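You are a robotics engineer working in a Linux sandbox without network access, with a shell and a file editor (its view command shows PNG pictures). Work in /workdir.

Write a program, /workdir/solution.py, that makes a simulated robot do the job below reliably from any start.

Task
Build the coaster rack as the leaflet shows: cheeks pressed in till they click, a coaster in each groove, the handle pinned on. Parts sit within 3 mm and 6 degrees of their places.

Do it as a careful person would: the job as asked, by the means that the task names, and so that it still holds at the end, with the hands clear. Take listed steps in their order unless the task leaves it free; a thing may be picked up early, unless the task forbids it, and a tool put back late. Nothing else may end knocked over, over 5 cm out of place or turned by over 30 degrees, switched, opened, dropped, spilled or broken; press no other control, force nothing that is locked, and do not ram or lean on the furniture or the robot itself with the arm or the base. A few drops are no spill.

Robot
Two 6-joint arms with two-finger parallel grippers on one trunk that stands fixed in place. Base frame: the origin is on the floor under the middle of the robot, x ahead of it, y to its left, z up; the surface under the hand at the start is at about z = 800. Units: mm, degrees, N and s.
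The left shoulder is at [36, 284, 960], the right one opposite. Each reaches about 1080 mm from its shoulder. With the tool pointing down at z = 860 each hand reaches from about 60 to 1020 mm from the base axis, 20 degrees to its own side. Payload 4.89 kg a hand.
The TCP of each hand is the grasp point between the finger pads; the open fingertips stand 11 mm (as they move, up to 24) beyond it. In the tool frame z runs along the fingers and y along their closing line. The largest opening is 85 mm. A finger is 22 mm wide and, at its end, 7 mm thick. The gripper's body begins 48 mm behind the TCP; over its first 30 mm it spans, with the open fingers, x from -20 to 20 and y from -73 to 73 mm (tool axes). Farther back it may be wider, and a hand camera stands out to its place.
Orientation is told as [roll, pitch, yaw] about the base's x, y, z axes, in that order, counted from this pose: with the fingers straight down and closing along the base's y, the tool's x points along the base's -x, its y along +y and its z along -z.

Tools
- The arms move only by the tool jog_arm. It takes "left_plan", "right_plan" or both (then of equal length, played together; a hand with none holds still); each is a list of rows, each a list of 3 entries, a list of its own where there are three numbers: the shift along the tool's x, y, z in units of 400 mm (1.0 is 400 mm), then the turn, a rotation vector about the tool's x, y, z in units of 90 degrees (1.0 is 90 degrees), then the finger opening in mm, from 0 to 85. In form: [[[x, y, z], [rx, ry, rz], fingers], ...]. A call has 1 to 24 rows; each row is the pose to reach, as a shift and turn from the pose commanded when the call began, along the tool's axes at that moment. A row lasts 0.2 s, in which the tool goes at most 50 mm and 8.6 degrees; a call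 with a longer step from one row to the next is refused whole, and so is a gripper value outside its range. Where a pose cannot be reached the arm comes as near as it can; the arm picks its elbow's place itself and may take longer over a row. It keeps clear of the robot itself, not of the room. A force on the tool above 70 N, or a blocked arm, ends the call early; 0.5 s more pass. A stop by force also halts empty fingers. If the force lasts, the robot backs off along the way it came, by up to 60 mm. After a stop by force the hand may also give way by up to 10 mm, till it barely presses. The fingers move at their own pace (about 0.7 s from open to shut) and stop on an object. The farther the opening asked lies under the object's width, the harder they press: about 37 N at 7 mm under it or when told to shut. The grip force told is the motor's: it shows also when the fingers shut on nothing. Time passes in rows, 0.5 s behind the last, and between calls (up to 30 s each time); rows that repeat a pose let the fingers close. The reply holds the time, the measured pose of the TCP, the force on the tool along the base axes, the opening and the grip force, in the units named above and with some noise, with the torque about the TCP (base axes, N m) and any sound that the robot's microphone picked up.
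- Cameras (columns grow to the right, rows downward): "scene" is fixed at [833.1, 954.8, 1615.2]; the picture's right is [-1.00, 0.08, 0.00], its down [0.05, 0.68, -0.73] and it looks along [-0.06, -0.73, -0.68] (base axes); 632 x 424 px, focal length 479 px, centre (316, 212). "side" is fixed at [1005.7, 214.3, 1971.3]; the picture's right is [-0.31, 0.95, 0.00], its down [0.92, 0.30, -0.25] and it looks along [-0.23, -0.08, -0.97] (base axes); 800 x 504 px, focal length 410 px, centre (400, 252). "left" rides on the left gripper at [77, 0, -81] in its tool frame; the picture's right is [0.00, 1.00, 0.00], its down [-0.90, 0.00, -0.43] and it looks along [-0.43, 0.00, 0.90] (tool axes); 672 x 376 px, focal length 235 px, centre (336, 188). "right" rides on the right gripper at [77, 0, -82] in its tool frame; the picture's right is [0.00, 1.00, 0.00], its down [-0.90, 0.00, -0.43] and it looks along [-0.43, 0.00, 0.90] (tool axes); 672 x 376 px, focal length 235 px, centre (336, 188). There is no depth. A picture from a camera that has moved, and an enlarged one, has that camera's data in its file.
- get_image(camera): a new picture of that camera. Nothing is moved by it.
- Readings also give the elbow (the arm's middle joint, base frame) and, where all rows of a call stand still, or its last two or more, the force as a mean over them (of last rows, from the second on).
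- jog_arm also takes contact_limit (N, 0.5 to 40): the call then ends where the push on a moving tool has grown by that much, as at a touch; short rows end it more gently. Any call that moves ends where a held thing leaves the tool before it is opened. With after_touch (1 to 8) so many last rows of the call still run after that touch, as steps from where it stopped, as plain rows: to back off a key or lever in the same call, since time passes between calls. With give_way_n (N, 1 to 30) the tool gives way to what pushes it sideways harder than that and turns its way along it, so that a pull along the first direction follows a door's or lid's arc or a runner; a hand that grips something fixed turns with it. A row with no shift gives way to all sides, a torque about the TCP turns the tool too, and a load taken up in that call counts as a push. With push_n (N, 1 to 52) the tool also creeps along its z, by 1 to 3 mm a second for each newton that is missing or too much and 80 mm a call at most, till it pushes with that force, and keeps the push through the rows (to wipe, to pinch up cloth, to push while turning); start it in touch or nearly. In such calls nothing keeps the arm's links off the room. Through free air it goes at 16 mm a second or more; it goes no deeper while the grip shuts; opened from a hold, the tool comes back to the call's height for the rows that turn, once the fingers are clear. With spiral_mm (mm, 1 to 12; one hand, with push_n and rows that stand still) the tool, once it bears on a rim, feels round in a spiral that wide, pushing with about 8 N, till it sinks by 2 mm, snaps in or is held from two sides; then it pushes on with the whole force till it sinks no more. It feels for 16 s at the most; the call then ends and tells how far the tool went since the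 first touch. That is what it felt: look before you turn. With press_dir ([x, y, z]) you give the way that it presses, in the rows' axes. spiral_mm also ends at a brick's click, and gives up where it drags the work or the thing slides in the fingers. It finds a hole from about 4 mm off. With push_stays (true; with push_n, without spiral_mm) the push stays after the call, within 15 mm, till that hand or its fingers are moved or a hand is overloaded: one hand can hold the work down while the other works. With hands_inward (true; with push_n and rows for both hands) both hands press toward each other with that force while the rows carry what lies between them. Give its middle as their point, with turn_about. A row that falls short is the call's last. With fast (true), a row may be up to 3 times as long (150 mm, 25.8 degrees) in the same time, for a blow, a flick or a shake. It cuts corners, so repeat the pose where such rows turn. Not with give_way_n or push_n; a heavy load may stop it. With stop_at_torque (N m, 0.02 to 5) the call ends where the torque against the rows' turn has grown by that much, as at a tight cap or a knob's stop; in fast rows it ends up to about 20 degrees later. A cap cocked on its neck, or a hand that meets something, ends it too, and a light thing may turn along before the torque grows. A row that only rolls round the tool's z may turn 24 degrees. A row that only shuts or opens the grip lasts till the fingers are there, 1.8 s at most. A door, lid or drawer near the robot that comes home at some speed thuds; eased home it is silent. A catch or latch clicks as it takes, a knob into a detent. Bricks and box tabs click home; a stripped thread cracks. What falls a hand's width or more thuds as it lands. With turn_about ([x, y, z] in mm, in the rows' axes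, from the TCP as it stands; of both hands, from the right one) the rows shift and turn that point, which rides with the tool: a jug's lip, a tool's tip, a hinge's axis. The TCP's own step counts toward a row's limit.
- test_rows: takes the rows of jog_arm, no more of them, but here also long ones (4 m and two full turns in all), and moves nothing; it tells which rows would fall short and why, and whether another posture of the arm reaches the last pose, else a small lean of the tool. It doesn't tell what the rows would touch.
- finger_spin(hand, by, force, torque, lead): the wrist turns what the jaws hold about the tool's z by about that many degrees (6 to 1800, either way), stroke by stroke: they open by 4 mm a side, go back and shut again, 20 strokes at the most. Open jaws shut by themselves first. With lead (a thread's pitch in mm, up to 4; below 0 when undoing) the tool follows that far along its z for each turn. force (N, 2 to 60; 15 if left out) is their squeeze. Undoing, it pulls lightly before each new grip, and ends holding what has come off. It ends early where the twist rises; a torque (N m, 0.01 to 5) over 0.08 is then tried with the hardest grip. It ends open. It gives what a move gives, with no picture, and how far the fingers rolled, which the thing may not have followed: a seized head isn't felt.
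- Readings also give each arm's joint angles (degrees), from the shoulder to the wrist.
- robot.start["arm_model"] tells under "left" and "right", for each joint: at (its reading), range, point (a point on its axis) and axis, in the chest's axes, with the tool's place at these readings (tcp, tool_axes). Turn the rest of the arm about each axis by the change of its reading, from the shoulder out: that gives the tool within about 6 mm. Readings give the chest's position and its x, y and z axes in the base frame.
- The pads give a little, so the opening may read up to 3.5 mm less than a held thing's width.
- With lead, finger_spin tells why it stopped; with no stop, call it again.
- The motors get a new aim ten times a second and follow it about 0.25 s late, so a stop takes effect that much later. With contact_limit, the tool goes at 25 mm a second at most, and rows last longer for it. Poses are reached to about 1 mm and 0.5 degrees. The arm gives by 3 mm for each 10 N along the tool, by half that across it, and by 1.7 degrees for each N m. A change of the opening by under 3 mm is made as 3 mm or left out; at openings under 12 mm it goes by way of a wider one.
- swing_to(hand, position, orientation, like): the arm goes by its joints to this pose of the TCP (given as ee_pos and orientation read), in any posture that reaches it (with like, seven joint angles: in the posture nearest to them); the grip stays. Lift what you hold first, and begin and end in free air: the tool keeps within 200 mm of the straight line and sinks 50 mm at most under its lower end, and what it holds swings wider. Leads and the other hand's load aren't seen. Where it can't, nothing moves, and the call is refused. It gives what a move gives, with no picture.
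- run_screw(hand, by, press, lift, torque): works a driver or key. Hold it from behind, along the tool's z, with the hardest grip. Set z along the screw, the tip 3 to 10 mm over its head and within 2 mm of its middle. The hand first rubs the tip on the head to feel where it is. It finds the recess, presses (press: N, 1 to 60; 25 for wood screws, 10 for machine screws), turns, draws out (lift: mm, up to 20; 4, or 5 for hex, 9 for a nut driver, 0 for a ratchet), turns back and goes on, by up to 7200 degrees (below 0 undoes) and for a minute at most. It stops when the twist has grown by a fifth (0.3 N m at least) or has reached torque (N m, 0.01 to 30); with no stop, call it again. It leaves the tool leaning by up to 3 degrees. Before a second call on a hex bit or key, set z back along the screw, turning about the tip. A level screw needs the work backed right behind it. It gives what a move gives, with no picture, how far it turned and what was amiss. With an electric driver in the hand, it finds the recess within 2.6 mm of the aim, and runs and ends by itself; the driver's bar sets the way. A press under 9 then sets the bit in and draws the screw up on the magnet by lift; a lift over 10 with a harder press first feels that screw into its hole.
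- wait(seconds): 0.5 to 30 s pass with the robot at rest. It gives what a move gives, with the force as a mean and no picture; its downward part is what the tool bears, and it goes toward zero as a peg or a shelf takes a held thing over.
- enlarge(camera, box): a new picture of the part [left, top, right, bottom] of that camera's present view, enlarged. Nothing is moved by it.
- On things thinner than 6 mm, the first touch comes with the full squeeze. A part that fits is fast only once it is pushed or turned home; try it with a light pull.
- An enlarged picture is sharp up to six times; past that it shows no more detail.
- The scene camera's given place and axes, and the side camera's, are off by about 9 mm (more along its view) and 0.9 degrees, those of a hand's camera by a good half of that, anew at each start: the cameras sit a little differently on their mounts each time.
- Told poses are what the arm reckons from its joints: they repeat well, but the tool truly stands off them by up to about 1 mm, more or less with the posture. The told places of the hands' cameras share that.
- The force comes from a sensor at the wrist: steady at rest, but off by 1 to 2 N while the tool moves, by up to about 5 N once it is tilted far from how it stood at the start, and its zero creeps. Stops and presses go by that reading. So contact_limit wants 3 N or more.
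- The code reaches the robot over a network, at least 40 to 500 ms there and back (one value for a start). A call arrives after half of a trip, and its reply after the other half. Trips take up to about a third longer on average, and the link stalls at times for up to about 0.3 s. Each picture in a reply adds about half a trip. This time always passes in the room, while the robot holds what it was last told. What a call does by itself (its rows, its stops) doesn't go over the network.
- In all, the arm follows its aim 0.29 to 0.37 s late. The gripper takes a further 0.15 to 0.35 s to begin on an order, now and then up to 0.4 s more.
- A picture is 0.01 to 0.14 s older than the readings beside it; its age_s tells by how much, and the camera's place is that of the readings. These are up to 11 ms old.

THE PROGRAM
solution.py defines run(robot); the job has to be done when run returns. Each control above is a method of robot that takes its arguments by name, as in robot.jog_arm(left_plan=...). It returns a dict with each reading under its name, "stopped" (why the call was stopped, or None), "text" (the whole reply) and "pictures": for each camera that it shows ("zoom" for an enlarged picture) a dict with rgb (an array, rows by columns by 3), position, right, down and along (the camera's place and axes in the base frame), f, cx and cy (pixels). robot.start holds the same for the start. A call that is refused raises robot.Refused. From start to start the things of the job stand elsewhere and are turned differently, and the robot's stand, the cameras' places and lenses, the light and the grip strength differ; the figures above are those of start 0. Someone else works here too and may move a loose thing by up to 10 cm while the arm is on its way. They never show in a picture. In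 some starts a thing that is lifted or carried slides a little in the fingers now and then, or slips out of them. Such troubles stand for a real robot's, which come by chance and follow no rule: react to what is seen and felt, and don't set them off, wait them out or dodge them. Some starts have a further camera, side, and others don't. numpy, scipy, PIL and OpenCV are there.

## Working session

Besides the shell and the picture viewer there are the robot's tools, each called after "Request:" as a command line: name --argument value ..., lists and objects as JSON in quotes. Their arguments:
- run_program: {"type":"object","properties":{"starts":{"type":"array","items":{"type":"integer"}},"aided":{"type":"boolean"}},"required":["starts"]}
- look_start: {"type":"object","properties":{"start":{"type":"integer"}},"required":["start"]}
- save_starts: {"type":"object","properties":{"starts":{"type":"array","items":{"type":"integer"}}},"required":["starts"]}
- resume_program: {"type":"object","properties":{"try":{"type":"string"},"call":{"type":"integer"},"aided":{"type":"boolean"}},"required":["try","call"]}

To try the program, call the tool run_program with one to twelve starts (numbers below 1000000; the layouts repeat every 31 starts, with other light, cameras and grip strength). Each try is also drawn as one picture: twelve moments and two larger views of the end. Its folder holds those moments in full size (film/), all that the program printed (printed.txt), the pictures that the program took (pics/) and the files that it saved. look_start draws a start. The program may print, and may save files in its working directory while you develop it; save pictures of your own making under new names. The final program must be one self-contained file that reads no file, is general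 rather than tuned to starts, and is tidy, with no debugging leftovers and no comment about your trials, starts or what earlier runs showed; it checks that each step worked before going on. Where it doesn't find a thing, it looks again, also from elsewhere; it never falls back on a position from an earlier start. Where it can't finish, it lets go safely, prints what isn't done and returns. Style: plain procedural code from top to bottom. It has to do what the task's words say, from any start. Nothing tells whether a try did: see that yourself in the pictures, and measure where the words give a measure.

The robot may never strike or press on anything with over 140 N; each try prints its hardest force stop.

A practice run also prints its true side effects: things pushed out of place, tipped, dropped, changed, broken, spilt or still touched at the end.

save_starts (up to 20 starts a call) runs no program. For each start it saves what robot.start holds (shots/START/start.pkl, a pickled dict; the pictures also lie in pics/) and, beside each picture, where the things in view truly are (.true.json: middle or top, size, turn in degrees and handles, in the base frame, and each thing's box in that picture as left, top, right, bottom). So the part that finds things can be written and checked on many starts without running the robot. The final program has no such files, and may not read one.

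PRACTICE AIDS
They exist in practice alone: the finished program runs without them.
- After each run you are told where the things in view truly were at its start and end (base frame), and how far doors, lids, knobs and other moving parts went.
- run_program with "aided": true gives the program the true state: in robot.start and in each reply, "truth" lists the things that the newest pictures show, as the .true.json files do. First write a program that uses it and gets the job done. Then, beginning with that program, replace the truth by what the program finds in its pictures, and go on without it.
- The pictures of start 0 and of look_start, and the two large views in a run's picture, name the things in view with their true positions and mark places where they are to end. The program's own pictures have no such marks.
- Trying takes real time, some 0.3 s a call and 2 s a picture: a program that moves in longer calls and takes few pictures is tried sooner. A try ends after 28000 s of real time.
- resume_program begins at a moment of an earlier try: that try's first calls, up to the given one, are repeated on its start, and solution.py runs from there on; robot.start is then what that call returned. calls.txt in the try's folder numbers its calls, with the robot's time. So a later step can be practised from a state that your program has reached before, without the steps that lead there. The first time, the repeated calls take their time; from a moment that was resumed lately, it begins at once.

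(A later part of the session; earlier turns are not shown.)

Request:
run_program --starts '[207,84,90,212,213,214,215,216,217,218,219,220]' --aided true

```text
start 207: the program ran to its end; ended at 706 s after 379 calls; force stops 0; side effects: none; picture: runs/039_start207/film.png
truly, at the start (base frame, mm): oiled coaster middle [445.0, 794.0, 859.0], turned -90.0 degrees; oiled coaster middle [445.0, 758.0, 859.0], turned -90.0 degrees; oiled coaster middle [445.0, 722.0, 859.0], turned -90.0 degrees; oiled coaster middle [445.0, 686.0, 859.0], turned -90.0 degrees; tusk pin middle [334.0, 378.0, 811.0], turned 39.0 degrees; tusk pin middle [455.0, 174.0, 807.0], turned -27.0 degrees; rack handle middle [510.0, 322.0, 817.0], turned -89.0 degrees; rack cheek middle [445.0, 369.0, 884.0], turned -90.0 degrees; rack cheek middle [445.0, 321.0, 884.0], turned -90.0 degrees; rack foot middle [417.0, 525.0, 819.0], turned -90.0 degrees; rack kit board middle [445.0, 525.0, 811.0], turned -90.0 degrees; cork scrap middle [707.0, 13.0, 879.0], turned -90.0 degrees; cork scrap middle [727.0, 11.0, 879.0], turned -90.0 degrees; short grey plastic strip middle [620.0, -18.0, 808.0], turned -90.0 degrees; black suction head middle [753.0, 105.0, 885.0], turned -90.0 degrees; grey plastic plate middle [656.0, -19.0, 807.0], turned -90.0 degrees
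truly, at the end (base frame, mm): oiled coaster middle [417.0, 539.0, 864.0], turned -90.0 degrees; oiled coaster middle [416.0, 509.0, 864.0], turned -90.0 degrees; oiled coaster middle [416.0, 569.0, 864.0], turned -90.0 degrees; oiled coaster middle [416.0, 480.0, 864.0], turned -90.0 degrees; tusk pin middle [417.0, 439.0, 945.0], turned -90.0 degrees; tusk pin middle [417.0, 608.0, 945.0], turned 90.0 degrees; rack handle middle [417.0, 524.0, 935.0], turned -90.0 degrees; rack cheek middle [417.0, 603.0, 890.0], turned -90.0 degrees; rack cheek middle [417.0, 445.0, 890.0], turned -90.0 degrees; rack foot middle [417.0, 524.0, 819.0], turned -90.0 degrees; rack kit board middle [445.0, 525.0, 811.0], turned -90.0 degrees; pine blank middle [672.0, 647.0, 834.0], turned -88.0 degrees; pine blank middle [671.0, 647.0, 822.0], turned -88.0 degrees; press platen middle [751.0, 357.0, 946.0], slid to -0.0 (shut 0.0, open 70.0); pine blank middle [672.0, 647.0, 810.0], turned -90.0 degrees; blue parts box middle [670.0, 705.0, 822.0], turned -90.0 degrees
truly, parts that move: fittings drawer slides from 0 (shut) to 340 (open) mm: 0 at the start, 0 to 0 on the way, 0 at the end; press platen slides from 0 (shut) to 70 (open) mm: -0 at the start, -0 to -0 on the way, -0 at the end; clamp pad slides from 0 (shut) to 30 (open) mm: -0 at the start, -0 to -0 on the way, -0 at the end; transfer pusher slides from 0 (shut) to 122 (open) mm: -0 at the start, -0 to -0 on the way, -0 at the end; packing drawer slides from 0 (shut) to 340 (open) mm: 0 at the start, 0 to 0 on the way, 0 at the end

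start 84: the program ran to its end; ended at 739 s after 362 calls; force stops 0; side effects: none; picture: runs/039_start84/film.png
truly, at the start (base frame, mm): oiled coaster middle [911.0, 141.0, 859.0], turned -135.0 degrees; oiled coaster middle [886.0, 115.0, 859.0], turned -135.0 degrees; oiled coaster middle [861.0, 90.0, 859.0], turned -135.0 degrees; oiled coaster middle [835.0, 64.0, 859.0], turned -135.0 degrees; tusk pin middle [659.0, 28.0, 812.0], turned 126.0 degrees; tusk pin middle [513.0, -235.0, 816.0], turned 27.0 degrees; rack handle middle [794.0, -87.0, 822.0], turned 69.0 degrees; rack cheek middle [611.0, -160.0, 884.0], turned -135.0 degrees; rack cheek middle [577.0, -194.0, 884.0], turned -135.0 degrees; clamp pad middle [667.0, -361.0, 830.0], slid to -0.0 (shut 0.0, open 30.0); press platen middle [819.0, -385.0, 946.0], slid to -0.0 (shut 0.0, open 70.0); rack foot middle [701.0, -30.0, 819.0], turned -135.0 degrees; black suction head middle [642.0, -564.0, 885.0], turned -135.0 degrees; rack kit board middle [721.0, -49.0, 811.0], turned -135.0 degrees; grooved pine coaster middle [746.0, -484.0, 864.0], turned -135.0 degrees; transfer pusher middle [680.0, -565.0, 873.0], slid to -0.0 (shut 0.0, open 122.0)
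truly, at the end (base frame, mm): oiled coaster middle [712.0, -19.0, 864.0], turned -135.0 degrees; oiled coaster middle [691.0, -40.0, 864.0], turned -135.0 degrees; oiled coaster middle [731.0, 5.0, 864.0], turned -135.0 degrees; oiled coaster middle [670.0, -61.0, 864.0], turned -135.0 degrees; tusk pin middle [762.0, 30.0, 945.0], turned 45.0 degrees; tusk pin middle [642.0, -89.0, 945.0], turned -135.0 degrees; rack handle middle [702.0, -29.0, 935.0], turned 45.0 degrees; rack cheek middle [758.0, 27.0, 890.0], turned -135.0 degrees; rack cheek middle [646.0, -85.0, 890.0], turned -135.0 degrees; rack foot middle [702.0, -29.0, 819.0], turned -135.0 degrees; rack kit board middle [721.0, -50.0, 811.0], turned -135.0 degrees; pine blank middle [968.0, -123.0, 834.0], turned -133.0 degrees; pine blank middle [968.0, -123.0, 822.0], turned -133.0 degrees; press platen middle [819.0, -385.0, 946.0], slid to -0.0 (shut 0.0, open 70.0); pine blank middle [968.0, -124.0, 810.0], turned -135.0 degrees; blue parts box middle [1008.0, -81.0, 822.0], turned -135.0 degrees
truly, parts that move: clamp pad slides from 0 (shut) to 30 (open) mm: -0 at the start, -0 to -0 on the way, -0 at the end; press platen slides from 0 (shut) to 70 (open) mm: -0 at the start, -0 to -0 on the way, -0 at the end; transfer pusher slides from 0 (shut) to 122 (open) mm: -0 at the start, -0 to -0 on the way, -0 at the end; fittings drawer slides from 0 (shut) to 340 (open) mm: 0 at the start, 0 to 0 on the way, 0 at the end

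start 90: the program ran to its end; ended at 602 s after 381 calls; force stops 0; side effects: none; picture: runs/039_start90/film.png
truly, at the start (base frame, mm): oiled coaster middle [911.0, 141.0, 859.0], turned -135.0 degrees; oiled coaster middle [886.0, 115.0, 859.0], turned -135.0 degrees; oiled coaster middle [861.0, 90.0, 859.0], turned -135.0 degrees; oiled coaster middle [835.0, 65.0, 859.0], turned -135.0 degrees; tusk pin middle [547.0, -200.0, 816.0], turned -44.0 degrees; tusk pin middle [516.0, -309.0, 807.0], turned -53.0 degrees; rack handle middle [761.0, -127.0, 822.0], turned 42.0 degrees; rack cheek middle [611.0, -160.0, 884.0], turned -135.0 degrees; rack cheek middle [577.0, -194.0, 884.0], turned -135.0 degrees; clamp pad middle [667.0, -361.0, 830.0], slid to -0.0 (shut 0.0, open 30.0); rack foot middle [701.0, -30.0, 819.0], turned -135.0 degrees; rack kit board middle [721.0, -49.0, 811.0], turned -135.0 degrees; clear acrylic offcut middle [417.0, -493.0, 755.0], turned -153.0 degrees; short grey plastic strip middle [461.0, -557.0, 808.0], turned -135.0 degrees; cork scrap middle [545.0, -597.0, 879.0], turned -135.0 degrees; black suction head middle [642.0, -564.0, 885.0], turned -135.0 degrees
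truly, at the end (base frame, mm): oiled coaster middle [711.0, -19.0, 864.0], turned -135.0 degrees; oiled coaster middle [690.0, -40.0, 864.0], turned -134.0 degrees; oiled coaster middle [733.0, 2.0, 864.0], turned -135.0 degrees; oiled coaster middle [669.0, -62.0, 864.0], turned -135.0 degrees; tusk pin middle [641.0, -90.0, 945.0], turned -135.0 degrees; tusk pin middle [760.0, 30.0, 945.0], turned 45.0 degrees; rack handle middle [701.0, -30.0, 935.0], turned 45.0 degrees; rack cheek middle [757.0, 26.0, 890.0], turned -135.0 degrees; rack cheek middle [645.0, -86.0, 890.0], turned -135.0 degrees; rack foot middle [701.0, -30.0, 819.0], turned -135.0 degrees; rack kit board middle [721.0, -49.0, 811.0], turned -135.0 degrees; pine blank middle [968.0, -123.0, 834.0], turned -133.0 degrees; pine blank middle [968.0, -123.0, 822.0], turned -133.0 degrees; press platen middle [819.0, -385.0, 946.0], slid to -0.0 (shut 0.0, open 70.0); pine blank middle [968.0, -123.0, 810.0], turned -135.0 degrees; blue parts box middle [1008.0, -81.0, 822.0], turned -135.0 degrees
truly, parts that move: clamp pad slides from 0 (shut) to 30 (open) mm: -0 at the start, -0 to -0 on the way, -0 at the end; press platen slides from 0 (shut) to 70 (open) mm: -0 at the start, -0 to -0 on the way, -0 at the end; fittings drawer slides from 0 (shut) to 340 (open) mm: 0 at the start, 0 to 0 on the way, 0 at the end; transfer pusher slides from 0 (shut) to 122 (open) mm: -0 at the start, -0 to -0 on the way, -0 at the end; packing drawer slides from 0 (shut) to 340 (open) mm: 0 at the start, 0 to 0 on the way, 0 at the end

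start 212: the program ran to its end; ended at 639 s after 415 calls; force stops 0; side effects: none; picture: runs/039_start212/film.png
truly, at the start (base frame, mm): oiled coaster middle [911.0, 212.0, 859.0], turned -135.0 degrees; oiled coaster middle [886.0, 186.0, 859.0], turned -135.0 degrees; oiled coaster middle [861.0, 161.0, 859.0], turned -135.0 degrees; oiled coaster middle [835.0, 135.0, 859.0], turned -135.0 degrees; tusk pin middle [643.0, -169.0, 816.0], turned 29.0 degrees; tusk pin middle [484.0, -209.0, 807.0], turned 15.0 degrees; rack handle middle [767.0, -24.0, 822.0], turned -135.0 degrees; rack cheek middle [611.0, -89.0, 884.0], turned -135.0 degrees; rack cheek middle [577.0, -123.0, 884.0], turned -135.0 degrees; clamp pad middle [667.0, -291.0, 830.0], slid to -0.0 (shut 0.0, open 30.0); short grey plastic strip middle [461.0, -486.0, 808.0], turned -135.0 degrees; clear acrylic offcut middle [417.0, -423.0, 755.0], turned -153.0 degrees; black suction head middle [642.0, -494.0, 885.0], turned -135.0 degrees; rack foot middle [701.0, 41.0, 819.0], turned -135.0 degrees; cork scrap middle [558.0, -542.0, 879.0], turned -135.0 degrees; grey plastic plate middle [486.0, -513.0, 807.0], turned -135.0 degrees
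truly, at the end (base frame, mm): oiled coaster middle [712.0, 52.0, 864.0], turned -135.0 degrees; oiled coaster middle [692.0, 31.0, 864.0], turned -135.0 degrees; oiled coaster middle [732.0, 75.0, 864.0], turned -135.0 degrees; oiled coaster middle [670.0, 10.0, 864.0], turned -135.0 degrees; tusk pin middle [762.0, 102.0, 945.0], turned 45.0 degrees; tusk pin middle [642.0, -18.0, 945.0], turned -135.0 degrees; rack handle middle [702.0, 42.0, 935.0], turned -135.0 degrees; rack cheek middle [758.0, 97.0, 890.0], turned -135.0 degrees; rack cheek middle [646.0, -14.0, 890.0], turned -135.0 degrees; rack foot middle [702.0, 42.0, 819.0], turned -135.0 degrees; rack kit board middle [721.0, 21.0, 811.0], turned -135.0 degrees; pine blank middle [968.0, -52.0, 834.0], turned -133.0 degrees; pine blank middle [968.0, -52.0, 822.0], turned -133.0 degrees; press platen middle [819.0, -314.0, 946.0], slid to -0.0 (shut 0.0, open 70.0); pine blank middle [968.0, -53.0, 810.0], turned -135.0 degrees; blue parts box middle [1008.0, -10.0, 822.0], turned -135.0 degrees
truly, parts that move: clamp pad slides from 0 (shut) to 30 (open) mm: -0 at the start, -0 to -0 on the way, -0 at the end; press platen slides from 0 (shut) to 70 (open) mm: -0 at the start, -0 to -0 on the way, -0 at the end; fittings drawer slides from 0 (shut) to 340 (open) mm: 0 at the start, 0 to 0 on the way, 0 at the end; transfer pusher slides from 0 (shut) to 122 (open) mm: -0 at the start, -0 to -0 on the way, -0 at the end; packing drawer slides from 0 (shut) to 340 (open) mm: 0 at the start, 0 to 0 on the way, 0 at the end

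start 213: the program ran to its end; ended at 621 s after 345 calls; force stops 0; side effects: none; picture: runs/039_start213/film.png
truly, at the start (base frame, mm): oiled coaster middle [911.0, 212.0, 859.0], turned -135.0 degrees; oiled coaster middle [886.0, 186.0, 859.0], turned -135.0 degrees; oiled coaster middle [861.0, 161.0, 859.0], turned -135.0 degrees; oiled coaster middle [835.0, 135.0, 859.0], turned -135.0 degrees; tusk pin middle [621.0, -208.0, 814.0], turned 123.0 degrees; tusk pin middle [523.0, -277.0, 807.0], turned -169.0 degrees; rack handle middle [780.0, -1.0, 822.0], turned 36.0 degrees; rack cheek middle [611.0, -89.0, 884.0], turned -135.0 degrees; rack cheek middle [577.0, -123.0, 884.0], turned -135.0 degrees; rack foot middle [701.0, 41.0, 819.0], turned -135.0 degrees; clamp pad middle [667.0, -291.0, 830.0], slid to -0.0 (shut 0.0, open 30.0); rack kit board middle [721.0, 21.0, 811.0], turned -135.0 degrees; cork scrap middle [545.0, -527.0, 879.0], turned -135.0 degrees; short grey plastic strip middle [461.0, -486.0, 808.0], turned -135.0 degrees; clear acrylic offcut middle [417.0, -423.0, 755.0], turned -153.0 degrees; black suction head middle [642.0, -494.0, 885.0], turned -135.0 degrees
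truly, at the end (base frame, mm): oiled coaster middle [712.0, 51.0, 864.0], turned -135.0 degrees; oiled coaster middle [691.0, 30.0, 864.0], turned -135.0 degrees; oiled coaster middle [733.0, 72.0, 864.0], turned -135.0 degrees; oiled coaster middle [670.0, 8.0, 864.0], turned -135.0 degrees; tusk pin middle [761.0, 100.0, 945.0], turned 45.0 degrees; tusk pin middle [641.0, -19.0, 945.0], turned -135.0 degrees; rack handle middle [701.0, 40.0, 935.0], turned 45.0 degrees; rack cheek middle [757.0, 96.0, 890.0], turned -135.0 degrees; rack cheek middle [645.0, -15.0, 890.0], turned -135.0 degrees; rack foot middle [701.0, 41.0, 819.0], turned -135.0 degrees; rack kit board middle [721.0, 21.0, 811.0], turned -135.0 degrees; pine blank middle [968.0, -52.0, 834.0], turned -133.0 degrees; pine blank middle [968.0, -52.0, 822.0], turned -133.0 degrees; press platen middle [819.0, -314.0, 946.0], slid to -0.0 (shut 0.0, open 70.0); blue parts box middle [1008.0, -10.0, 822.0], turned -135.0 degrees; clamp pad middle [667.0, -291.0, 830.0], slid to -0.0 (shut 0.0, open 30.0)
truly, parts that move: clamp pad slides from 0 (shut) to 30 (open) mm: -0 at the start, -0 to -0 on the way, -0 at the end; press platen slides from 0 (shut) to 70 (open) mm: -0 at the start, -0 to -0 on the way, -0 at the end; fittings drawer slides from 0 (shut) to 340 (open) mm: 0 at the start, 0 to 0 on the way, 0 at the end; transfer pusher slides from 0 (shut) to 122 (open) mm: -0 at the start, -0 to -0 on the way, -0 at the end; packing drawer slides from 0 (shut) to 340 (open) mm: 0 at the start, 0 to 0 on the way, 0 at the end

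start 214: the program ran to its end; ended at 587 s after 343 calls; force stops 0; side effects: none; picture: runs/039_start214/film.png
truly, at the start (base frame, mm): oiled coaster middle [911.0, 141.0, 859.0], turned -135.0 degrees; oiled coaster middle [886.0, 115.0, 859.0], turned -135.0 degrees; oiled coaster middle [861.0, 90.0, 859.0], turned -135.0 degrees; oiled coaster middle [835.0, 64.0, 859.0], turned -135.0 degrees; tusk pin middle [546.0, -200.0, 816.0], turned -44.0 degrees; tusk pin middle [516.0, -309.0, 807.0], turned -53.0 degrees; rack handle middle [761.0, -127.0, 822.0], turned 42.0 degrees; rack cheek middle [611.0, -160.0, 884.0], turned -135.0 degrees; rack cheek middle [577.0, -194.0, 884.0], turned -135.0 degrees; clamp pad middle [667.0, -361.0, 830.0], slid to -0.0 (shut 0.0, open 30.0); press platen middle [819.0, -385.0, 946.0], slid to -0.0 (shut 0.0, open 70.0); black suction head middle [642.0, -564.0, 885.0], turned -135.0 degrees; rack foot middle [701.0, -30.0, 819.0], turned -135.0 degrees; grooved pine coaster middle [746.0, -484.0, 864.0], turned -135.0 degrees; rack kit board middle [721.0, -49.0, 811.0], turned -135.0 degrees; short grey plastic strip middle [461.0, -557.0, 808.0], turned -135.0 degrees
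truly, at the end (base frame, mm): oiled coaster middle [712.0, -20.0, 864.0], turned -135.0 degrees; oiled coaster middle [691.0, -41.0, 864.0], turned -135.0 degrees; oiled coaster middle [732.0, 2.0, 864.0], turned -135.0 degrees; oiled coaster middle [669.0, -62.0, 864.0], turned -135.0 degrees; tusk pin middle [641.0, -90.0, 945.0], turned -135.0 degrees; tusk pin middle [760.0, 30.0, 945.0], turned 45.0 degrees; rack handle middle [700.0, -30.0, 935.0], turned 45.0 degrees; rack cheek middle [757.0, 26.0, 890.0], turned -135.0 degrees; rack cheek middle [645.0, -86.0, 890.0], turned -135.0 degrees; rack foot middle [701.0, -30.0, 819.0], turned -135.0 degrees; rack kit board middle [721.0, -50.0, 811.0], turned -135.0 degrees; pine blank middle [968.0, -123.0, 834.0], turned -133.0 degrees; pine blank middle [968.0, -123.0, 822.0], turned -133.0 degrees; press platen middle [819.0, -385.0, 946.0], slid to -0.0 (shut 0.0, open 70.0); blue parts box middle [1008.0, -81.0, 822.0], turned -135.0 degrees; clamp pad middle [667.0, -361.0, 830.0], slid to -0.0 (shut 0.0, open 30.0)
truly, parts that move: clamp pad slides from 0 (shut) to 30 (open) mm: -0 at the start, -0 to -0 on the way, -0 at the end; press platen slides from 0 (shut) to 70 (open) mm: -0 at the start, -0 to -0 on the way, -0 at the end; fittings drawer slides from 0 (shut) to 340 (open) mm: 0 at the start, 0 to 0 on the way, 0 at the end; transfer pusher slides from 0 (shut) to 122 (open) mm: -0 at the start, -0 to -0 on the way, -0 at the end; packing drawer slides from 0 (shut) to 340 (open) mm: 0 at the start, 0 to 0 on the way, 0 at the end

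start 215: the program ran to its end; ended at 606 s after 381 calls; force stops 0; side effects: none; picture: runs/039_start215/film.png
truly, at the start (base frame, mm): oiled coaster middle [841.0, 141.0, 859.0], turned -135.0 degrees; oiled coaster middle [815.0, 115.0, 859.0], turned -135.0 degrees; oiled coaster middle [790.0, 90.0, 859.0], turned -135.0 degrees; oiled coaster middle [764.0, 64.0, 859.0], turned -135.0 degrees; tusk pin middle [497.0, -60.0, 812.0], turned -32.0 degrees; tusk pin middle [454.0, -295.0, 811.0], turned -115.0 degrees; rack handle middle [653.0, -201.0, 813.0], turned 31.0 degrees; rack cheek middle [540.0, -160.0, 884.0], turned -135.0 degrees; rack cheek middle [506.0, -194.0, 884.0], turned -135.0 degrees; rack foot middle [631.0, -30.0, 819.0], turned -135.0 degrees; clamp pad middle [596.0, -361.0, 830.0], slid to -0.0 (shut 0.0, open 30.0); rack kit board middle [651.0, -49.0, 811.0], turned -135.0 degrees; press platen middle [748.0, -385.0, 946.0], slid to -0.0 (shut 0.0, open 70.0); black suction head middle [571.0, -564.0, 885.0], turned -135.0 degrees
truly, at the end (base frame, mm): oiled coaster middle [642.0, -20.0, 864.0], turned -135.0 degrees; oiled coaster middle [620.0, -41.0, 864.0], turned -135.0 degrees; oiled coaster middle [662.0, 2.0, 864.0], turned -135.0 degrees; oiled coaster middle [599.0, -62.0, 864.0], turned -135.0 degrees; tusk pin middle [570.0, -90.0, 945.0], turned -135.0 degrees; tusk pin middle [690.0, 29.0, 945.0], turned 45.0 degrees; rack handle middle [630.0, -31.0, 935.0], turned 45.0 degrees; rack cheek middle [686.0, 26.0, 890.0], turned -135.0 degrees; rack cheek middle [575.0, -86.0, 890.0], turned -135.0 degrees; rack foot middle [631.0, -30.0, 819.0], turned -135.0 degrees; rack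 kit board middle [651.0, -49.0, 811.0], turned -135.0 degrees; pine blank middle [898.0, -123.0, 834.0], turned -133.0 degrees; pine blank middle [897.0, -123.0, 822.0], turned -133.0 degrees; press platen middle [748.0, -385.0, 946.0], slid to -0.0 (shut 0.0, open 70.0); pine blank middle [897.0, -123.0, 810.0], turned -135.0 degrees; blue parts box middle [937.0, -81.0, 822.0], turned -135.0 degrees
truly, parts that move: clamp pad slides from 0 (shut) to 30 (open) mm: -0 at the start, -0 to -0 on the way, -0 at the end; press platen slides from 0 (shut) to 70 (open) mm: -0 at the start, -0 to -0 on the way, -0 at the end; fittings drawer slides from 0 (shut) to 340 (open) mm: 0 at the start, 0 to 0 on the way, 0 at the end; transfer pusher slides from 0 (shut) to 122 (open) mm: -0 at the start, -0 to -0 on the way, -0 at the end; packing drawer slides from 0 (shut) to 340 (open) mm: 0 at the start, 0 to 0 on the way, 0 at the end

start 216: the program ran to its end; ended at 758 s after 389 calls; force stops 0; side effects: none; picture: runs/039_start216/film.png
truly, at the start (base frame, mm): oiled coaster middle [445.0, 744.0, 859.0], turned -90.0 degrees; oiled coaster middle [445.0, 708.0, 859.0], turned -90.0 degrees; oiled coaster middle [445.0, 672.0, 859.0], turned -90.0 degrees; oiled coaster middle [445.0, 636.0, 859.0], turned -90.0 degrees; tusk pin middle [425.0, 199.0, 816.0], turned -116.0 degrees; tusk pin middle [451.0, 123.0, 807.0], turned -51.0 degrees; rack handle middle [547.0, 514.0, 815.0], turned -90.0 degrees; rack cheek middle [445.0, 319.0, 884.0], turned -90.0 degrees; rack cheek middle [445.0, 271.0, 884.0], turned -90.0 degrees; coaster rack leaflet middle [433.0, 1035.0, 933.0], turned -92.0 degrees; cork scrap middle [707.0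, -37.0, 879.0], turned -90.0 degrees; cork scrap middle [727.0, -39.0, 879.0], turned -90.0 degrees; short grey plastic strip middle [620.0, -68.0, 808.0], turned -90.0 degrees; black suction head middle [753.0, 55.0, 885.0], turned -90.0 degrees; grey plastic plate middle [657.0, -69.0, 807.0], turned -90.0 degrees; clamp pad middle [627.0, 216.0, 830.0], slid to -0.0 (shut 0.0, open 30.0)
truly, at the end (base frame, mm): oiled coaster middle [418.0, 489.0, 864.0], turned -90.0 degrees; oiled coaster middle [418.0, 459.0, 864.0], turned -90.0 degrees; oiled coaster middle [416.0, 520.0, 864.0], turned -90.0 degrees; oiled coaster middle [417.0, 430.0, 864.0], turned -90.0 degrees; tusk pin middle [417.0, 558.0, 945.0], turned 90.0 degrees; tusk pin middle [417.0, 389.0, 945.0], turned -90.0 degrees; rack handle middle [417.0, 474.0, 935.0], turned -90.0 degrees; rack cheek middle [417.0, 553.0, 890.0], turned -90.0 degrees; rack cheek middle [417.0, 395.0, 890.0], turned -90.0 degrees; rack foot middle [417.0, 474.0, 819.0], turned -90.0 degrees; rack kit board middle [445.0, 475.0, 811.0], turned -90.0 degrees; pine blank middle [672.0, 597.0, 834.0], turned -88.0 degrees; pine blank middle [671.0, 597.0, 822.0], turned -88.0 degrees; press platen middle [751.0, 307.0, 946.0], slid to -0.0 (shut 0.0, open 70.0); pine blank middle [672.0, 597.0, 810.0], turned -90.0 degrees; blue parts box middle [670.0, 655.0, 822.0], turned -90.0 degrees
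truly, parts that move: clamp pad slides from 0 (shut) to 30 (open) mm: -0 at the start, -0 to -0 on the way, -0 at the end; press platen slides from 0 (shut) to 70 (open) mm: -0 at the start, -0 to -0 on the way, -0 at the end; fittings drawer slides from 0 (shut) to 340 (open) mm: 0 at the start, 0 to 0 on the way, 0 at the end; transfer pusher slides from 0 (shut) to 122 (open) mm: -0 at the start, -0 to -0 on the way, -0 at the end; packing drawer slides from 0 (shut) to 340 (open) mm: 0 at the start, 0 to 0 on the way, 0 at the end

start 217: the program ran to its end; ended at 683 s after 387 calls; force stops 0; side effects: none; picture: runs/039_start217/film.png
truly, at the start (base frame, mm): oiled coaster middle [876.0, 176.0, 859.0], turned -135.0 degrees; oiled coaster middle [851.0, 151.0, 859.0], turned -135.0 degrees; oiled coaster middle [825.0, 125.0, 859.0], turned -135.0 degrees; oiled coaster middle [800.0, 100.0, 859.0], turned -135.0 degrees; tusk pin middle [426.0, -183.0, 813.0], turned -166.0 degrees; tusk pin middle [450.0, -310.0, 807.0], turned 141.0 degrees; rack handle middle [631.0, -222.0, 812.0], turned 56.0 degrees; rack cheek middle [576.0, -124.0, 884.0], turned -135.0 degrees; rack cheek middle [542.0, -158.0, 884.0], turned -135.0 degrees; clamp pad middle [631.0, -326.0, 830.0], slid to -0.0 (shut 0.0, open 30.0); rack foot middle [666.0, 6.0, 819.0], turned -135.0 degrees; press platen middle [783.0, -349.0, 946.0], slid to -0.0 (shut 0.0, open 70.0); rack kit board middle [686.0, -14.0, 811.0], turned -135.0 degrees; black suction head middle [607.0, -529.0, 885.0], turned -135.0 degrees; clear acrylic offcut middle [382.0, -458.0, 755.0], turned -153.0 degrees; short grey plastic strip middle [426.0, -522.0, 808.0],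 turned -135.0 degrees
truly, at the end (base frame, mm): oiled coaster middle [676.0, 16.0, 864.0], turned -135.0 degrees; oiled coaster middle [655.0, -6.0, 864.0], turned -135.0 degrees; oiled coaster middle [697.0, 38.0, 864.0], turned -135.0 degrees; oiled coaster middle [634.0, -26.0, 864.0], turned -135.0 degrees; tusk pin middle [606.0, -55.0, 945.0], turned -135.0 degrees; tusk pin middle [725.0, 65.0, 945.0], turned 45.0 degrees; rack handle middle [666.0, 5.0, 935.0], turned 45.0 degrees; rack cheek middle [722.0, 61.0, 890.0], turned -135.0 degrees; rack cheek middle [610.0, -51.0, 890.0], turned -135.0 degrees; rack foot middle [666.0, 5.0, 819.0], turned -135.0 degrees; rack kit board middle [686.0, -14.0, 811.0], turned -135.0 degrees; pine blank middle [933.0, -88.0, 834.0], turned -133.0 degrees; pine blank middle [932.0, -88.0, 822.0], turned -133.0 degrees; press platen middle [783.0, -349.0, 946.0], slid to -0.0 (shut 0.0, open 70.0); pine blank middle [932.0, -88.0, 810.0], turned -135.0 degrees; blue parts box middle [972.0, -46.0, 822.0], turned -135.0 degrees
truly, parts that move: clamp pad slides from 0 (shut) to 30 (open) mm: -0 at the start, -0 to -0 on the way, -0 at the end; press platen slides from 0 (shut) to 70 (open) mm: -0 at the start, -0 to -0 on the way, -0 at the end; fittings drawer slides from 0 (shut) to 340 (open) mm: 0 at the start, 0 to 0 on the way, 0 at the end; transfer pusher slides from 0 (shut) to 122 (open) mm: -0 at the start, -0 to -0 on the way, -0 at the end; packing drawer slides from 0 (shut) to 340 (open) mm: 0 at the start, 0 to 0 on the way, 0 at the end

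start 218: the program ran to its end; ended at 600 s after 393 calls; force stops 0; side effects: none; picture: runs/039_start218/film.png
truly, at the start (base frame, mm): oiled coaster middle [947.0, 247.0, 859.0], turned -135.0 degrees; oiled coaster middle [921.0, 221.0, 859.0], turned -135.0 degrees; oiled coaster middle [896.0, 196.0, 859.0], turned -135.0 degrees; oiled coaster middle [870.0, 170.0, 859.0], turned -135.0 degrees; tusk pin middle [674.0, -127.0, 816.0], turned -8.0 degrees; tusk pin middle [524.0, -201.0, 807.0], turned 133.0 degrees; rack handle middle [802.0, 11.0, 822.0], turned -135.0 degrees; rack cheek middle [646.0, -54.0, 884.0], turned -135.0 degrees; rack cheek middle [612.0, -88.0, 884.0], turned -135.0 degrees; clamp pad middle [702.0, -255.0, 830.0], slid to -0.0 (shut 0.0, open 30.0); cork scrap middle [580.0, -491.0, 879.0], turned -135.0 degrees; short grey plastic strip middle [496.0, -451.0, 808.0], turned -135.0 degrees; clear acrylic offcut middle [453.0, -387.0, 755.0], turned -153.0 degrees; rack foot middle [737.0, 76.0, 819.0], turned -135.0 degrees; cork scrap middle [593.0, -506.0, 879.0], turned -135.0 degrees; black suction head middle [677.0, -458.0, 885.0], turned -135.0 degrees
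truly, at the end (base frame, mm): oiled coaster middle [747.0, 87.0, 864.0], turned -135.0 degrees; oiled coaster middle [725.0, 65.0, 864.0], turned -135.0 degrees; oiled coaster middle [768.0, 108.0, 864.0], turned -135.0 degrees; oiled coaster middle [704.0, 44.0, 864.0], turned -135.0 degrees; tusk pin middle [796.0, 135.0, 945.0], turned 45.0 degrees; tusk pin middle [676.0, 16.0, 945.0], turned -135.0 degrees; rack handle middle [736.0, 76.0, 935.0], turned -135.0 degrees; rack cheek middle [792.0, 132.0, 890.0], turned -135.0 degrees; rack cheek middle [680.0, 20.0, 890.0], turned -135.0 degrees; rack foot middle [736.0, 76.0, 819.0], turned -135.0 degrees; rack kit board middle [757.0, 57.0, 811.0], turned -135.0 degrees; pine blank middle [1004.0, -17.0, 834.0], turned -133.0 degrees; pine blank middle [1003.0, -17.0, 822.0], turned -133.0 degrees; press platen middle [854.0, -279.0, 946.0], slid to -0.0 (shut 0.0, open 70.0); pine blank middle [1003.0, -17.0, 810.0], turned -135.0 degrees; blue parts box middle [1043.0, 25.0, 822.0], turned -135.0 degrees
truly, parts that move: clamp pad slides from 0 (shut) to 30 (open) mm: -0 at the start, -0 to -0 on the way, -0 at the end; press platen slides from 0 (shut) to 70 (open) mm: -0 at the start, -0 to -0 on the way, -0 at the end; fittings drawer slides from 0 (shut) to 340 (open) mm: 0 at the start, 0 to 0 on the way, 0 at the end; transfer pusher slides from 0 (shut) to 122 (open) mm: -0 at the start, -0 to -0 on the way, -0 at the end; packing drawer slides from 0 (shut) to 340 (open) mm: 0 at the start, 0 to 0 on the way, 0 at the end

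start 219: the program ran to its end; ended at 654 s after 366 calls; force stops 0; side effects: none; picture: runs/039_start219/film.png
truly, at the start (base frame, mm): oiled coaster middle [876.0, 105.0, 859.0], turned -135.0 degrees; oiled coaster middle [851.0, 80.0, 859.0], turned -135.0 degrees; oiled coaster middle [825.0, 54.0, 859.0], turned -135.0 degrees; oiled coaster middle [800.0, 29.0, 859.0], turned -135.0 degrees; tusk pin middle [401.0, -240.0, 812.0], turned 12.0 degrees; tusk pin middle [536.0, -318.0, 817.0], turned -111.0 degrees; rack handle middle [607.0, -21.0, 813.0], turned -138.0 degrees; rack cheek middle [576.0, -195.0, 884.0], turned -135.0 degrees; rack cheek middle [542.0, -229.0, 884.0], turned -135.0 degrees; clamp pad middle [631.0, -397.0, 830.0], slid to -0.0 (shut 0.0, open 30.0); press platen middle [783.0, -420.0, 946.0], slid to -0.0 (shut 0.0, open 70.0); rack foot middle [666.0, -65.0, 819.0], turned -135.0 degrees; rack kit board middle [686.0, -85.0, 811.0], turned -135.0 degrees; black suction head middle [607.0, -600.0, 885.0], turned -135.0 degrees; grooved pine coaster middle [711.0, -519.0, 864.0], turned -135.0 degrees; transfer pusher middle [645.0, -601.0, 873.0], slid to -0.0 (shut 0.0, open 122.0)
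truly, at the end (base frame, mm): oiled coaster middle [677.0, -54.0, 864.0], turned -135.0 degrees; oiled coaster middle [656.0, -75.0, 864.0], turned -135.0 degrees; oiled coaster middle [699.0, -34.0, 864.0], turned -135.0 degrees; oiled coaster middle [635.0, -97.0, 864.0], turned -135.0 degrees; tusk pin middle [727.0, -5.0, 945.0], turned 45.0 degrees; tusk pin middle [607.0, -124.0, 945.0], turned -135.0 degrees; rack handle middle [667.0, -64.0, 935.0], turned -135.0 degrees; rack cheek middle [722.0, -9.0, 890.0], turned -135.0 degrees; rack cheek middle [611.0, -120.0, 890.0], turned -135.0 degrees; rack foot middle [666.0, -65.0, 819.0], turned -135.0 degrees; rack kit board middle [686.0, -85.0, 811.0], turned -135.0 degrees; pine blank middle [933.0, -159.0, 834.0], turned -133.0 degrees; pine blank middle [932.0, -158.0, 822.0], turned -133.0 degrees; press platen middle [783.0, -420.0, 946.0], slid to -0.0 (shut 0.0, open 70.0); pine blank middle [932.0, -159.0, 810.0], turned -135.0 degrees; blue parts box middle [972.0, -117.0, 822.0], turned -135.0 degrees
truly, parts that move: clamp pad slides from 0 (shut) to 30 (open) mm: -0 at the start, -0 to -0 on the way, -0 at the end; press platen slides from 0 (shut) to 70 (open) mm: -0 at the start, -0 to -0 on the way, -0 at the end; transfer pusher slides from 0 (shut) to 122 (open) mm: -0 at the start, -0 to -0 on the way, -0 at the end; fittings drawer slides from 0 (shut) to 340 (open) mm: 0 at the start, 0 to 0 on the way, 0 at the end; packing drawer slides from 0 (shut) to 340 (open) mm: 0 at the start, 0 to 0 on the way, 0 at the end

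start 220: the program ran to its end; ended at 688 s after 399 calls; force stops 0; side effects: none; picture: runs/039_start220/film.png
truly, at the start (base frame, mm): oiled coaster middle [395.0, 694.0, 859.0], turned -90.0 degrees; oiled coaster middle [395.0, 658.0, 859.0], turned -90.0 degrees; oiled coaster middle [395.0, 622.0, 859.0], turned -90.0 degrees; oiled coaster middle [395.0, 586.0, 859.0], turned -90.0 degrees; tusk pin middle [478.0, 228.0, 815.0], turned -166.0 degrees; tusk pin middle [501.0, 144.0, 807.0], turned 80.0 degrees; rack handle middle [506.0, 628.0, 812.0], turned -84.0 degrees; rack cheek middle [395.0, 269.0, 884.0], turned -90.0 degrees; rack cheek middle [395.0, 221.0, 884.0], turned -90.0 degrees; rack foot middle [367.0, 425.0, 819.0], turned -90.0 degrees; rack kit board middle [395.0, 425.0, 811.0], turned -90.0 degrees; cork scrap middle [657.0, -88.0, 879.0], turned -90.0 degrees; pine blank middle [622.0, 547.0, 834.0], turned -88.0 degrees; clamp pad middle [577.0, 166.0, 830.0], slid to -0.0 (shut 0.0, open 30.0); pine blank middle [621.0, 547.0, 822.0], turned -88.0 degrees; short grey plastic strip middle [570.0, -118.0, 808.0], turned -90.0 degrees
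truly, at the end (base frame, mm): oiled coaster middle [367.0, 441.0, 864.0], turned -90.0 degrees; oiled coaster middle [367.0, 411.0, 864.0], turned -90.0 degrees; oiled coaster middle [366.0, 471.0, 864.0], turned -90.0 degrees; oiled coaster middle [367.0, 381.0, 864.0], turned -90.0 degrees; tusk pin middle [366.0, 341.0, 945.0], turned -90.0 degrees; tusk pin middle [367.0, 511.0, 945.0], turned 89.0 degrees; rack handle middle [367.0, 426.0, 935.0], turned -90.0 degrees; rack cheek middle [367.0, 504.0, 890.0], turned -90.0 degrees; rack cheek middle [367.0, 346.0, 890.0], turned -90.0 degrees; rack foot middle [367.0, 425.0, 819.0], turned -90.0 degrees; rack kit board middle [395.0, 425.0, 811.0], turned -90.0 degrees; pine blank middle [622.0, 547.0, 834.0], turned -88.0 degrees; pine blank middle [621.0, 547.0, 822.0], turned -88.0 degrees; press platen middle [701.0, 257.0, 946.0], slid to -0.0 (shut 0.0, open 70.0); pine blank middle [622.0, 547.0, 810.0], turned -90.0 degrees; blue parts box middle [620.0, 605.0, 822.0], turned -90.0 degrees
truly, parts that move: clamp pad slides from 0 (shut) to 30 (open) mm: -0 at the start, -0 to -0 on the way, -0 at the end; press platen slides from 0 (shut) to 70 (open) mm: -0 at the start, -0 to -0 on the way, -0 at the end; fittings drawer slides from 0 (shut) to 340 (open) mm: 0 at the start, 0 to 0 on the way, 0 at the end; transfer pusher slides from 0 (shut) to 122 (open) mm: -0 at the start, -0 to -0 on the way, -0 at the end
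```

```bash
cd /workdir; cat > B <<'EOF'
#!/bin/bash
for d in runs/$1_*; do l=$d/log.txt; echo "${d#*start}: $(grep -h VERDICT $l | cut -c15-) | heard $(grep HEARD $l | awk '{printf "%s ",$3}')| press $(grep -c ' pressed ' $l) lost $(grep -c LOST $l) snag $(grep -c SNAG $l) missed $(grep -c MISSED $l) fed $(grep -c ' fed ' $l) took $(grep ' took ' $l | awk '{printf "%s ", substr($3,1,2)}') $(cat $d/printed.txt)"; done
EOF
chmod +x B; ./B 039
```

```text
207:  ok [0.0, 0.0, 1.1, 0.5, 1.1, 1.5, 0.0, 0.6, 0.6] | heard snap snap | press 2 lost 0 snag 0 missed 0 fed 9 took pi ch ch co co co co ha pi pi  
212:  ok [0.9, 0.2, 2.2, 1.0, 0.9, 0.6, 0.0, 0.5, 0.5] | heard snap snap | press 2 lost 0 snag 2 missed 0 fed 9 took ha ch ch co co co co ha pi pi  
213:  ok [0.9, 0.2, 1.0, 0.9, 0.9, 1.5, 1.0, 0.9, 0.5] | heard snap snap | press 2 lost 0 snag 0 missed 0 fed 9 took ha ch ch co co co co ha pi pi  
214:  ok [0.2, 0.2, 1.0, 0.9, 0.9, 0.6, 1.0, 0.9, 0.5] | heard snap snap | press 2 lost 0 snag 0 missed 0 fed 9 took ch ch co co co co ha pi pi  
215:  ok [0.9, 0.2, 1.0, 0.9, 0.7, 0.6, 1.4, 1.1, 1.3] | heard snap snap | press 2 lost 0 snag 0 missed 0 fed 10 took ch ch co co co co ha pi pi  
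216:  ok [0.0, 0.0, 1.5, 1.1, 1.1, 1.1, 0.0, 0.6, 0.6] | heard snap snap | press 2 lost 0 snag 3 missed 0 fed 9 took ch ch co co co co ha pi pi  
217:  ok [0.2, 0.2, 1.5, 0.9, 0.7, 1.0, 0.0, 0.9, 0.5] | heard snap snap | press 2 lost 0 snag 2 missed 0 fed 10 took ch ch co co co co co ha pi pi  
218:  ok [0.2, 0.2, 0.6, 0.7, 0.7, 0.6, 0.0, 0.9, 0.5] | heard snap snap | press 2 lost 0 snag 0 missed 0 fed 10 took ha ch ch co co co co ha pi pi  
219:  ok [0.2, 1.2, 1.5, 0.7, 1.0, 1.0, 1.4, 1.3, 1.1] | heard snap snap | press 2 lost 1 snag 2 missed 0 fed 9 took ha ch ch co co co co ha ha pi pi  
220:  ok [0.0, 0.0, 1.5, 1.1, 1.1, 1.1, 1.0, 1.6, 1.2] | heard snap snap | press 2 lost 0 snag 0 missed 0 fed 9 took ch ch co co co co ha pi pi  
84:  BAD [0.2, 0.2, 3.6, 1.0, 0.7, 0.6, 0.0, 0.9, 0.5] | heard snap snap | press 2 lost 0 snag 1 missed 0 fed 9 took pi ch ch co co co co ha pi pi  
90:  ok [0.2, 0.2, 0.6, 0.9, 0.9, 0.6, 0.0, 0.9, 0.5] | heard snap snap | press 2 lost 0 snag 0 missed 0 fed 9 took ch ch co co co co ha pi pi  
```

```bash
cd /workdir; for s in 84 212; do echo == $s; grep -E 'placed coaster|rack \[|fed coaster|closely coaster|SNAG|took|plan coaster' runs/039_start$s/log.txt | awk '$1>250' | sed 's/  */ /g' | cut -c1-150 | awk '/plan coaster/{n++} n>=2' | grep -v 'rack \[' | head -42; done
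```

```text
== 84
 334.4 plan coaster (5.2, array([ -0. , -45.2, 37.1, -116.4, 116.4, 20.5]), 20, -45.0)
 347.8 took coaster 12.0 27.8 [-0.3 -0.1 -0.3 0.2 -0. 0.1]
 394.1 fed coaster (0, 0) short -0.4 [ 0.6 -0.1 0.2 -0. -0. 0.1] [0.0, -0.8, 1.9]
 394.1 placed coaster [ 0.4 0.2 -0.2 0.4 -0.1 -0.3] 0.87 @[-44.6 -27.8 64.3] y-0 t0 TRUE d[0.3 1. 1.2] y-0 t1
 398.5 placed coaster [ 0.2 0.3 0. 0.2 -0.1 0. ] 0.82 @[-44.8 -27.7 64.5] y0 t0 TRUE d[0.4 2.3 0. ] y-0 t0
 398.5 plan coaster (6.1, array([ -0. , -0. , 38.5, -127.3, 127.3, 0. ]), 20, 15.0)
 411.5 took coaster 12.0 27.7 [ 0.1 -0.2 -0.2 -0. 0.1 -0.1]
 460.3 fed coaster (0, 0) short -0.6 [-0.3 0.3 0.6 0.4 -0. 0.1] [0.3, 0.0, 1.0]
 460.3 placed coaster [-0.2 0.2 -0.1 -0. -0.4 -0. ] 0.9 @[ 14.8 -27.8 64.4] y-0 t0 TRUE d[0.2 2.4 1.1] y-0 t0
 464.5 placed coaster [-0.2 -0.1 -0.2 -0.1 0.1 0. ] 0.87 @[ 14.8 -28.1 64.3] y0 t0 TRUE d[0.9 2.1 0.2] y-0 t0
 464.5 plan coaster (13.2, array([ -0. , -47.9, 40.9, -112.2, 112.2, 26.9]), 20, -15.0)
 478.4 took coaster 12.0 28.0 [ 0.7 0.2 0.1 0.2 -0.1 -0.2]
 531.5 fed coaster (0, 0) short -0.2 [-0.2 0.5 0.3 0. -0.1 0.2] [0.3, -1.4, 1.7]
 531.5 placed coaster [ 0.1 0. 0.2 0.2 0.6 -0.2] 0.74 @[-14.9 -28. 64.7] y-0 t1 TRUE d[0.2 2.6 0.8] y-0 t0
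 536.1 placed coaster [ 0. 0.2 -0.3 -0. -0. 0. ] 0.91 @[-15. -27.8 64.2] y0 t0 TRUE d[0.3 2.5 0.3] y-0 t0
 540.8 placed coaster [ 0.1 0.6 0. -0. 0. -0.2] 0.9 @[ 45.1 -27.4 64.5] y-0 t0 TRUE d[1. 2. 0.] y-0 t0
 543.6 placed coaster [ 0.2 -0.1 0. 0. 0. 0.1] 0.87 @[-44.8 -28.1 64.5] y0 t0 TRUE d[0.5 2.8 0. ] y-0 t0
 546.4 placed coaster [-0.1 -0.1 0. -0. -0. -0. ] 0.87 @[ 14.9 -28.1 64.5] y-0 t0 TRUE d[0.8 2.1 0. ] y-0 t0
 549.0 placed coaster [-0. 0.1 0. -0. -0. 0. ] 0.91 @[-15. -27.9 64.5] y0 t0 TRUE d[ 0.3 2.6 -0. ] y-0 t0
 569.3 took handle 44.0 27.7 [-0.3 0.1 -0.5 0.1 0.1 0. ]
 628.8 took pin 16.0 27.9 [-0.2 -0.3 -0.3 0. -0.1 -0.1]
 690.9 took pin 16.0 27.8 [ 0.4 -0.6 -0.4 0.1 0.4 -0.1]
== 212
 319.5 plan coaster (6.1, array([ -0. , -0. , 38.5, -127.3, 127.3, 0. ]), 20, 15.0)
 330.8 took coaster 12.1 23.6 [ 0.2 -0. -0.5 -0.1 0.1 -0.2]
 375.2 fed coaster (0, 0) short -0.4 [-0.2 0.1 0.4 0.3 0. -0. ] [1.0, 0.2, 1.4]
 375.2 placed coaster [ 0. 0.3 -0.1 -0. -0.3 0.1] 0.85 @[ 15. -27.7 64.4] y0 t0 TRUE d[-0.4 -0.3 -0.3] y-0 t0
 379.1 placed coaster [-0.4 0.2 -0.3 0. -0. 0.1] 0.91 @[ 14.6 -27.8 64.2] y0 t0 TRUE d[-0. -0.3 -0.1] y-0 t0
 379.1 plan coaster (13.2, array([ -0. , -47.9, 40.9, -112.2, 112.2, 26.9]), 20, -15.0)
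 390.7 took coaster 12.1 23.9 [-0. -0.4 0.1 -0.1 -0.2 0.2]
 413.4 SNAG True [0.8 0.7 0. 0. ] [-90.8 87.3 84.1]
 425.1 SNAG True [ 0.8 -0.5 0.7 0. ] [-27.3 78.1 85.3]
 448.9 fed coaster (0, 0) short -0.9 [ 0.3 -0.2 0.8 -0.1 0.3 0.3] [0.6, 1.1, 1.0]
 448.9 placed coaster [ 0.1 -1.5 0.2 0.8 0.1 0. ] 0.81 @[-14.9 -29.5 64.7] y0 t1 TRUE d[ 0.5 -0.6 0.4] y-0 t1
 450.8 placed coaster [-0.3 -0.2 0.3 0.6 0.1 0.1] 0.77 @[-15.3 -28.2 64.8] y0 t1 TRUE d[ 0.9 -0.6 0.3] y-0 t1
 454.5 placed coaster [-0.1 -0.4 0. 0.2 0.1 -0. ] 0.87 @[-15.1 -28.4 64.5] y-0 t0 TRUE d[ 0.7 -0.3 -0.4] y-0 t0
 459.1 placed coaster [-0.3 -0.1 0. -0. -0. 0.4] 0.8 @[ 44.7 -28.1 64.5] y0 t0 TRUE d[ 0.3 -0.7 -0.4] y-0 t0
 461.5 placed coaster [-0. -1.9 0. -0.1 -0. -0.1] 0.78 @[-45. -29.9 64.5] y-0 t0 TRUE d[-0.5 -0.2 -0.4] y-0 t0
 463.8 placed coaster [-0.3 0.3 0. -0. -0. 0. ] 0.81 @[ 14.7 -27.7 64.5] y0 t0 TRUE d[-0.1 -0.4 -0.4] y-0 t0
 465.8 placed coaster [ 0.2 -0.3 0. 0. 0. -0.2] 0.82 @[-14.8 -28.3 64.5] y-0 t0 TRUE d[ 0.5 -0.4 -0.4] y-0 t0
 483.3 took handle 44.0 23.7 [ 0.7 -0.1 0.3 -0. 0. 0. ]
 529.5 took pin 16.1 23.5 [ 0.2 -0.7 0.2 0.2 0.1 -0.2]
 592.7 took pin 16.1 24.1 [-0.1 -0.3 0. 0.1 0.1 -0.4]
```

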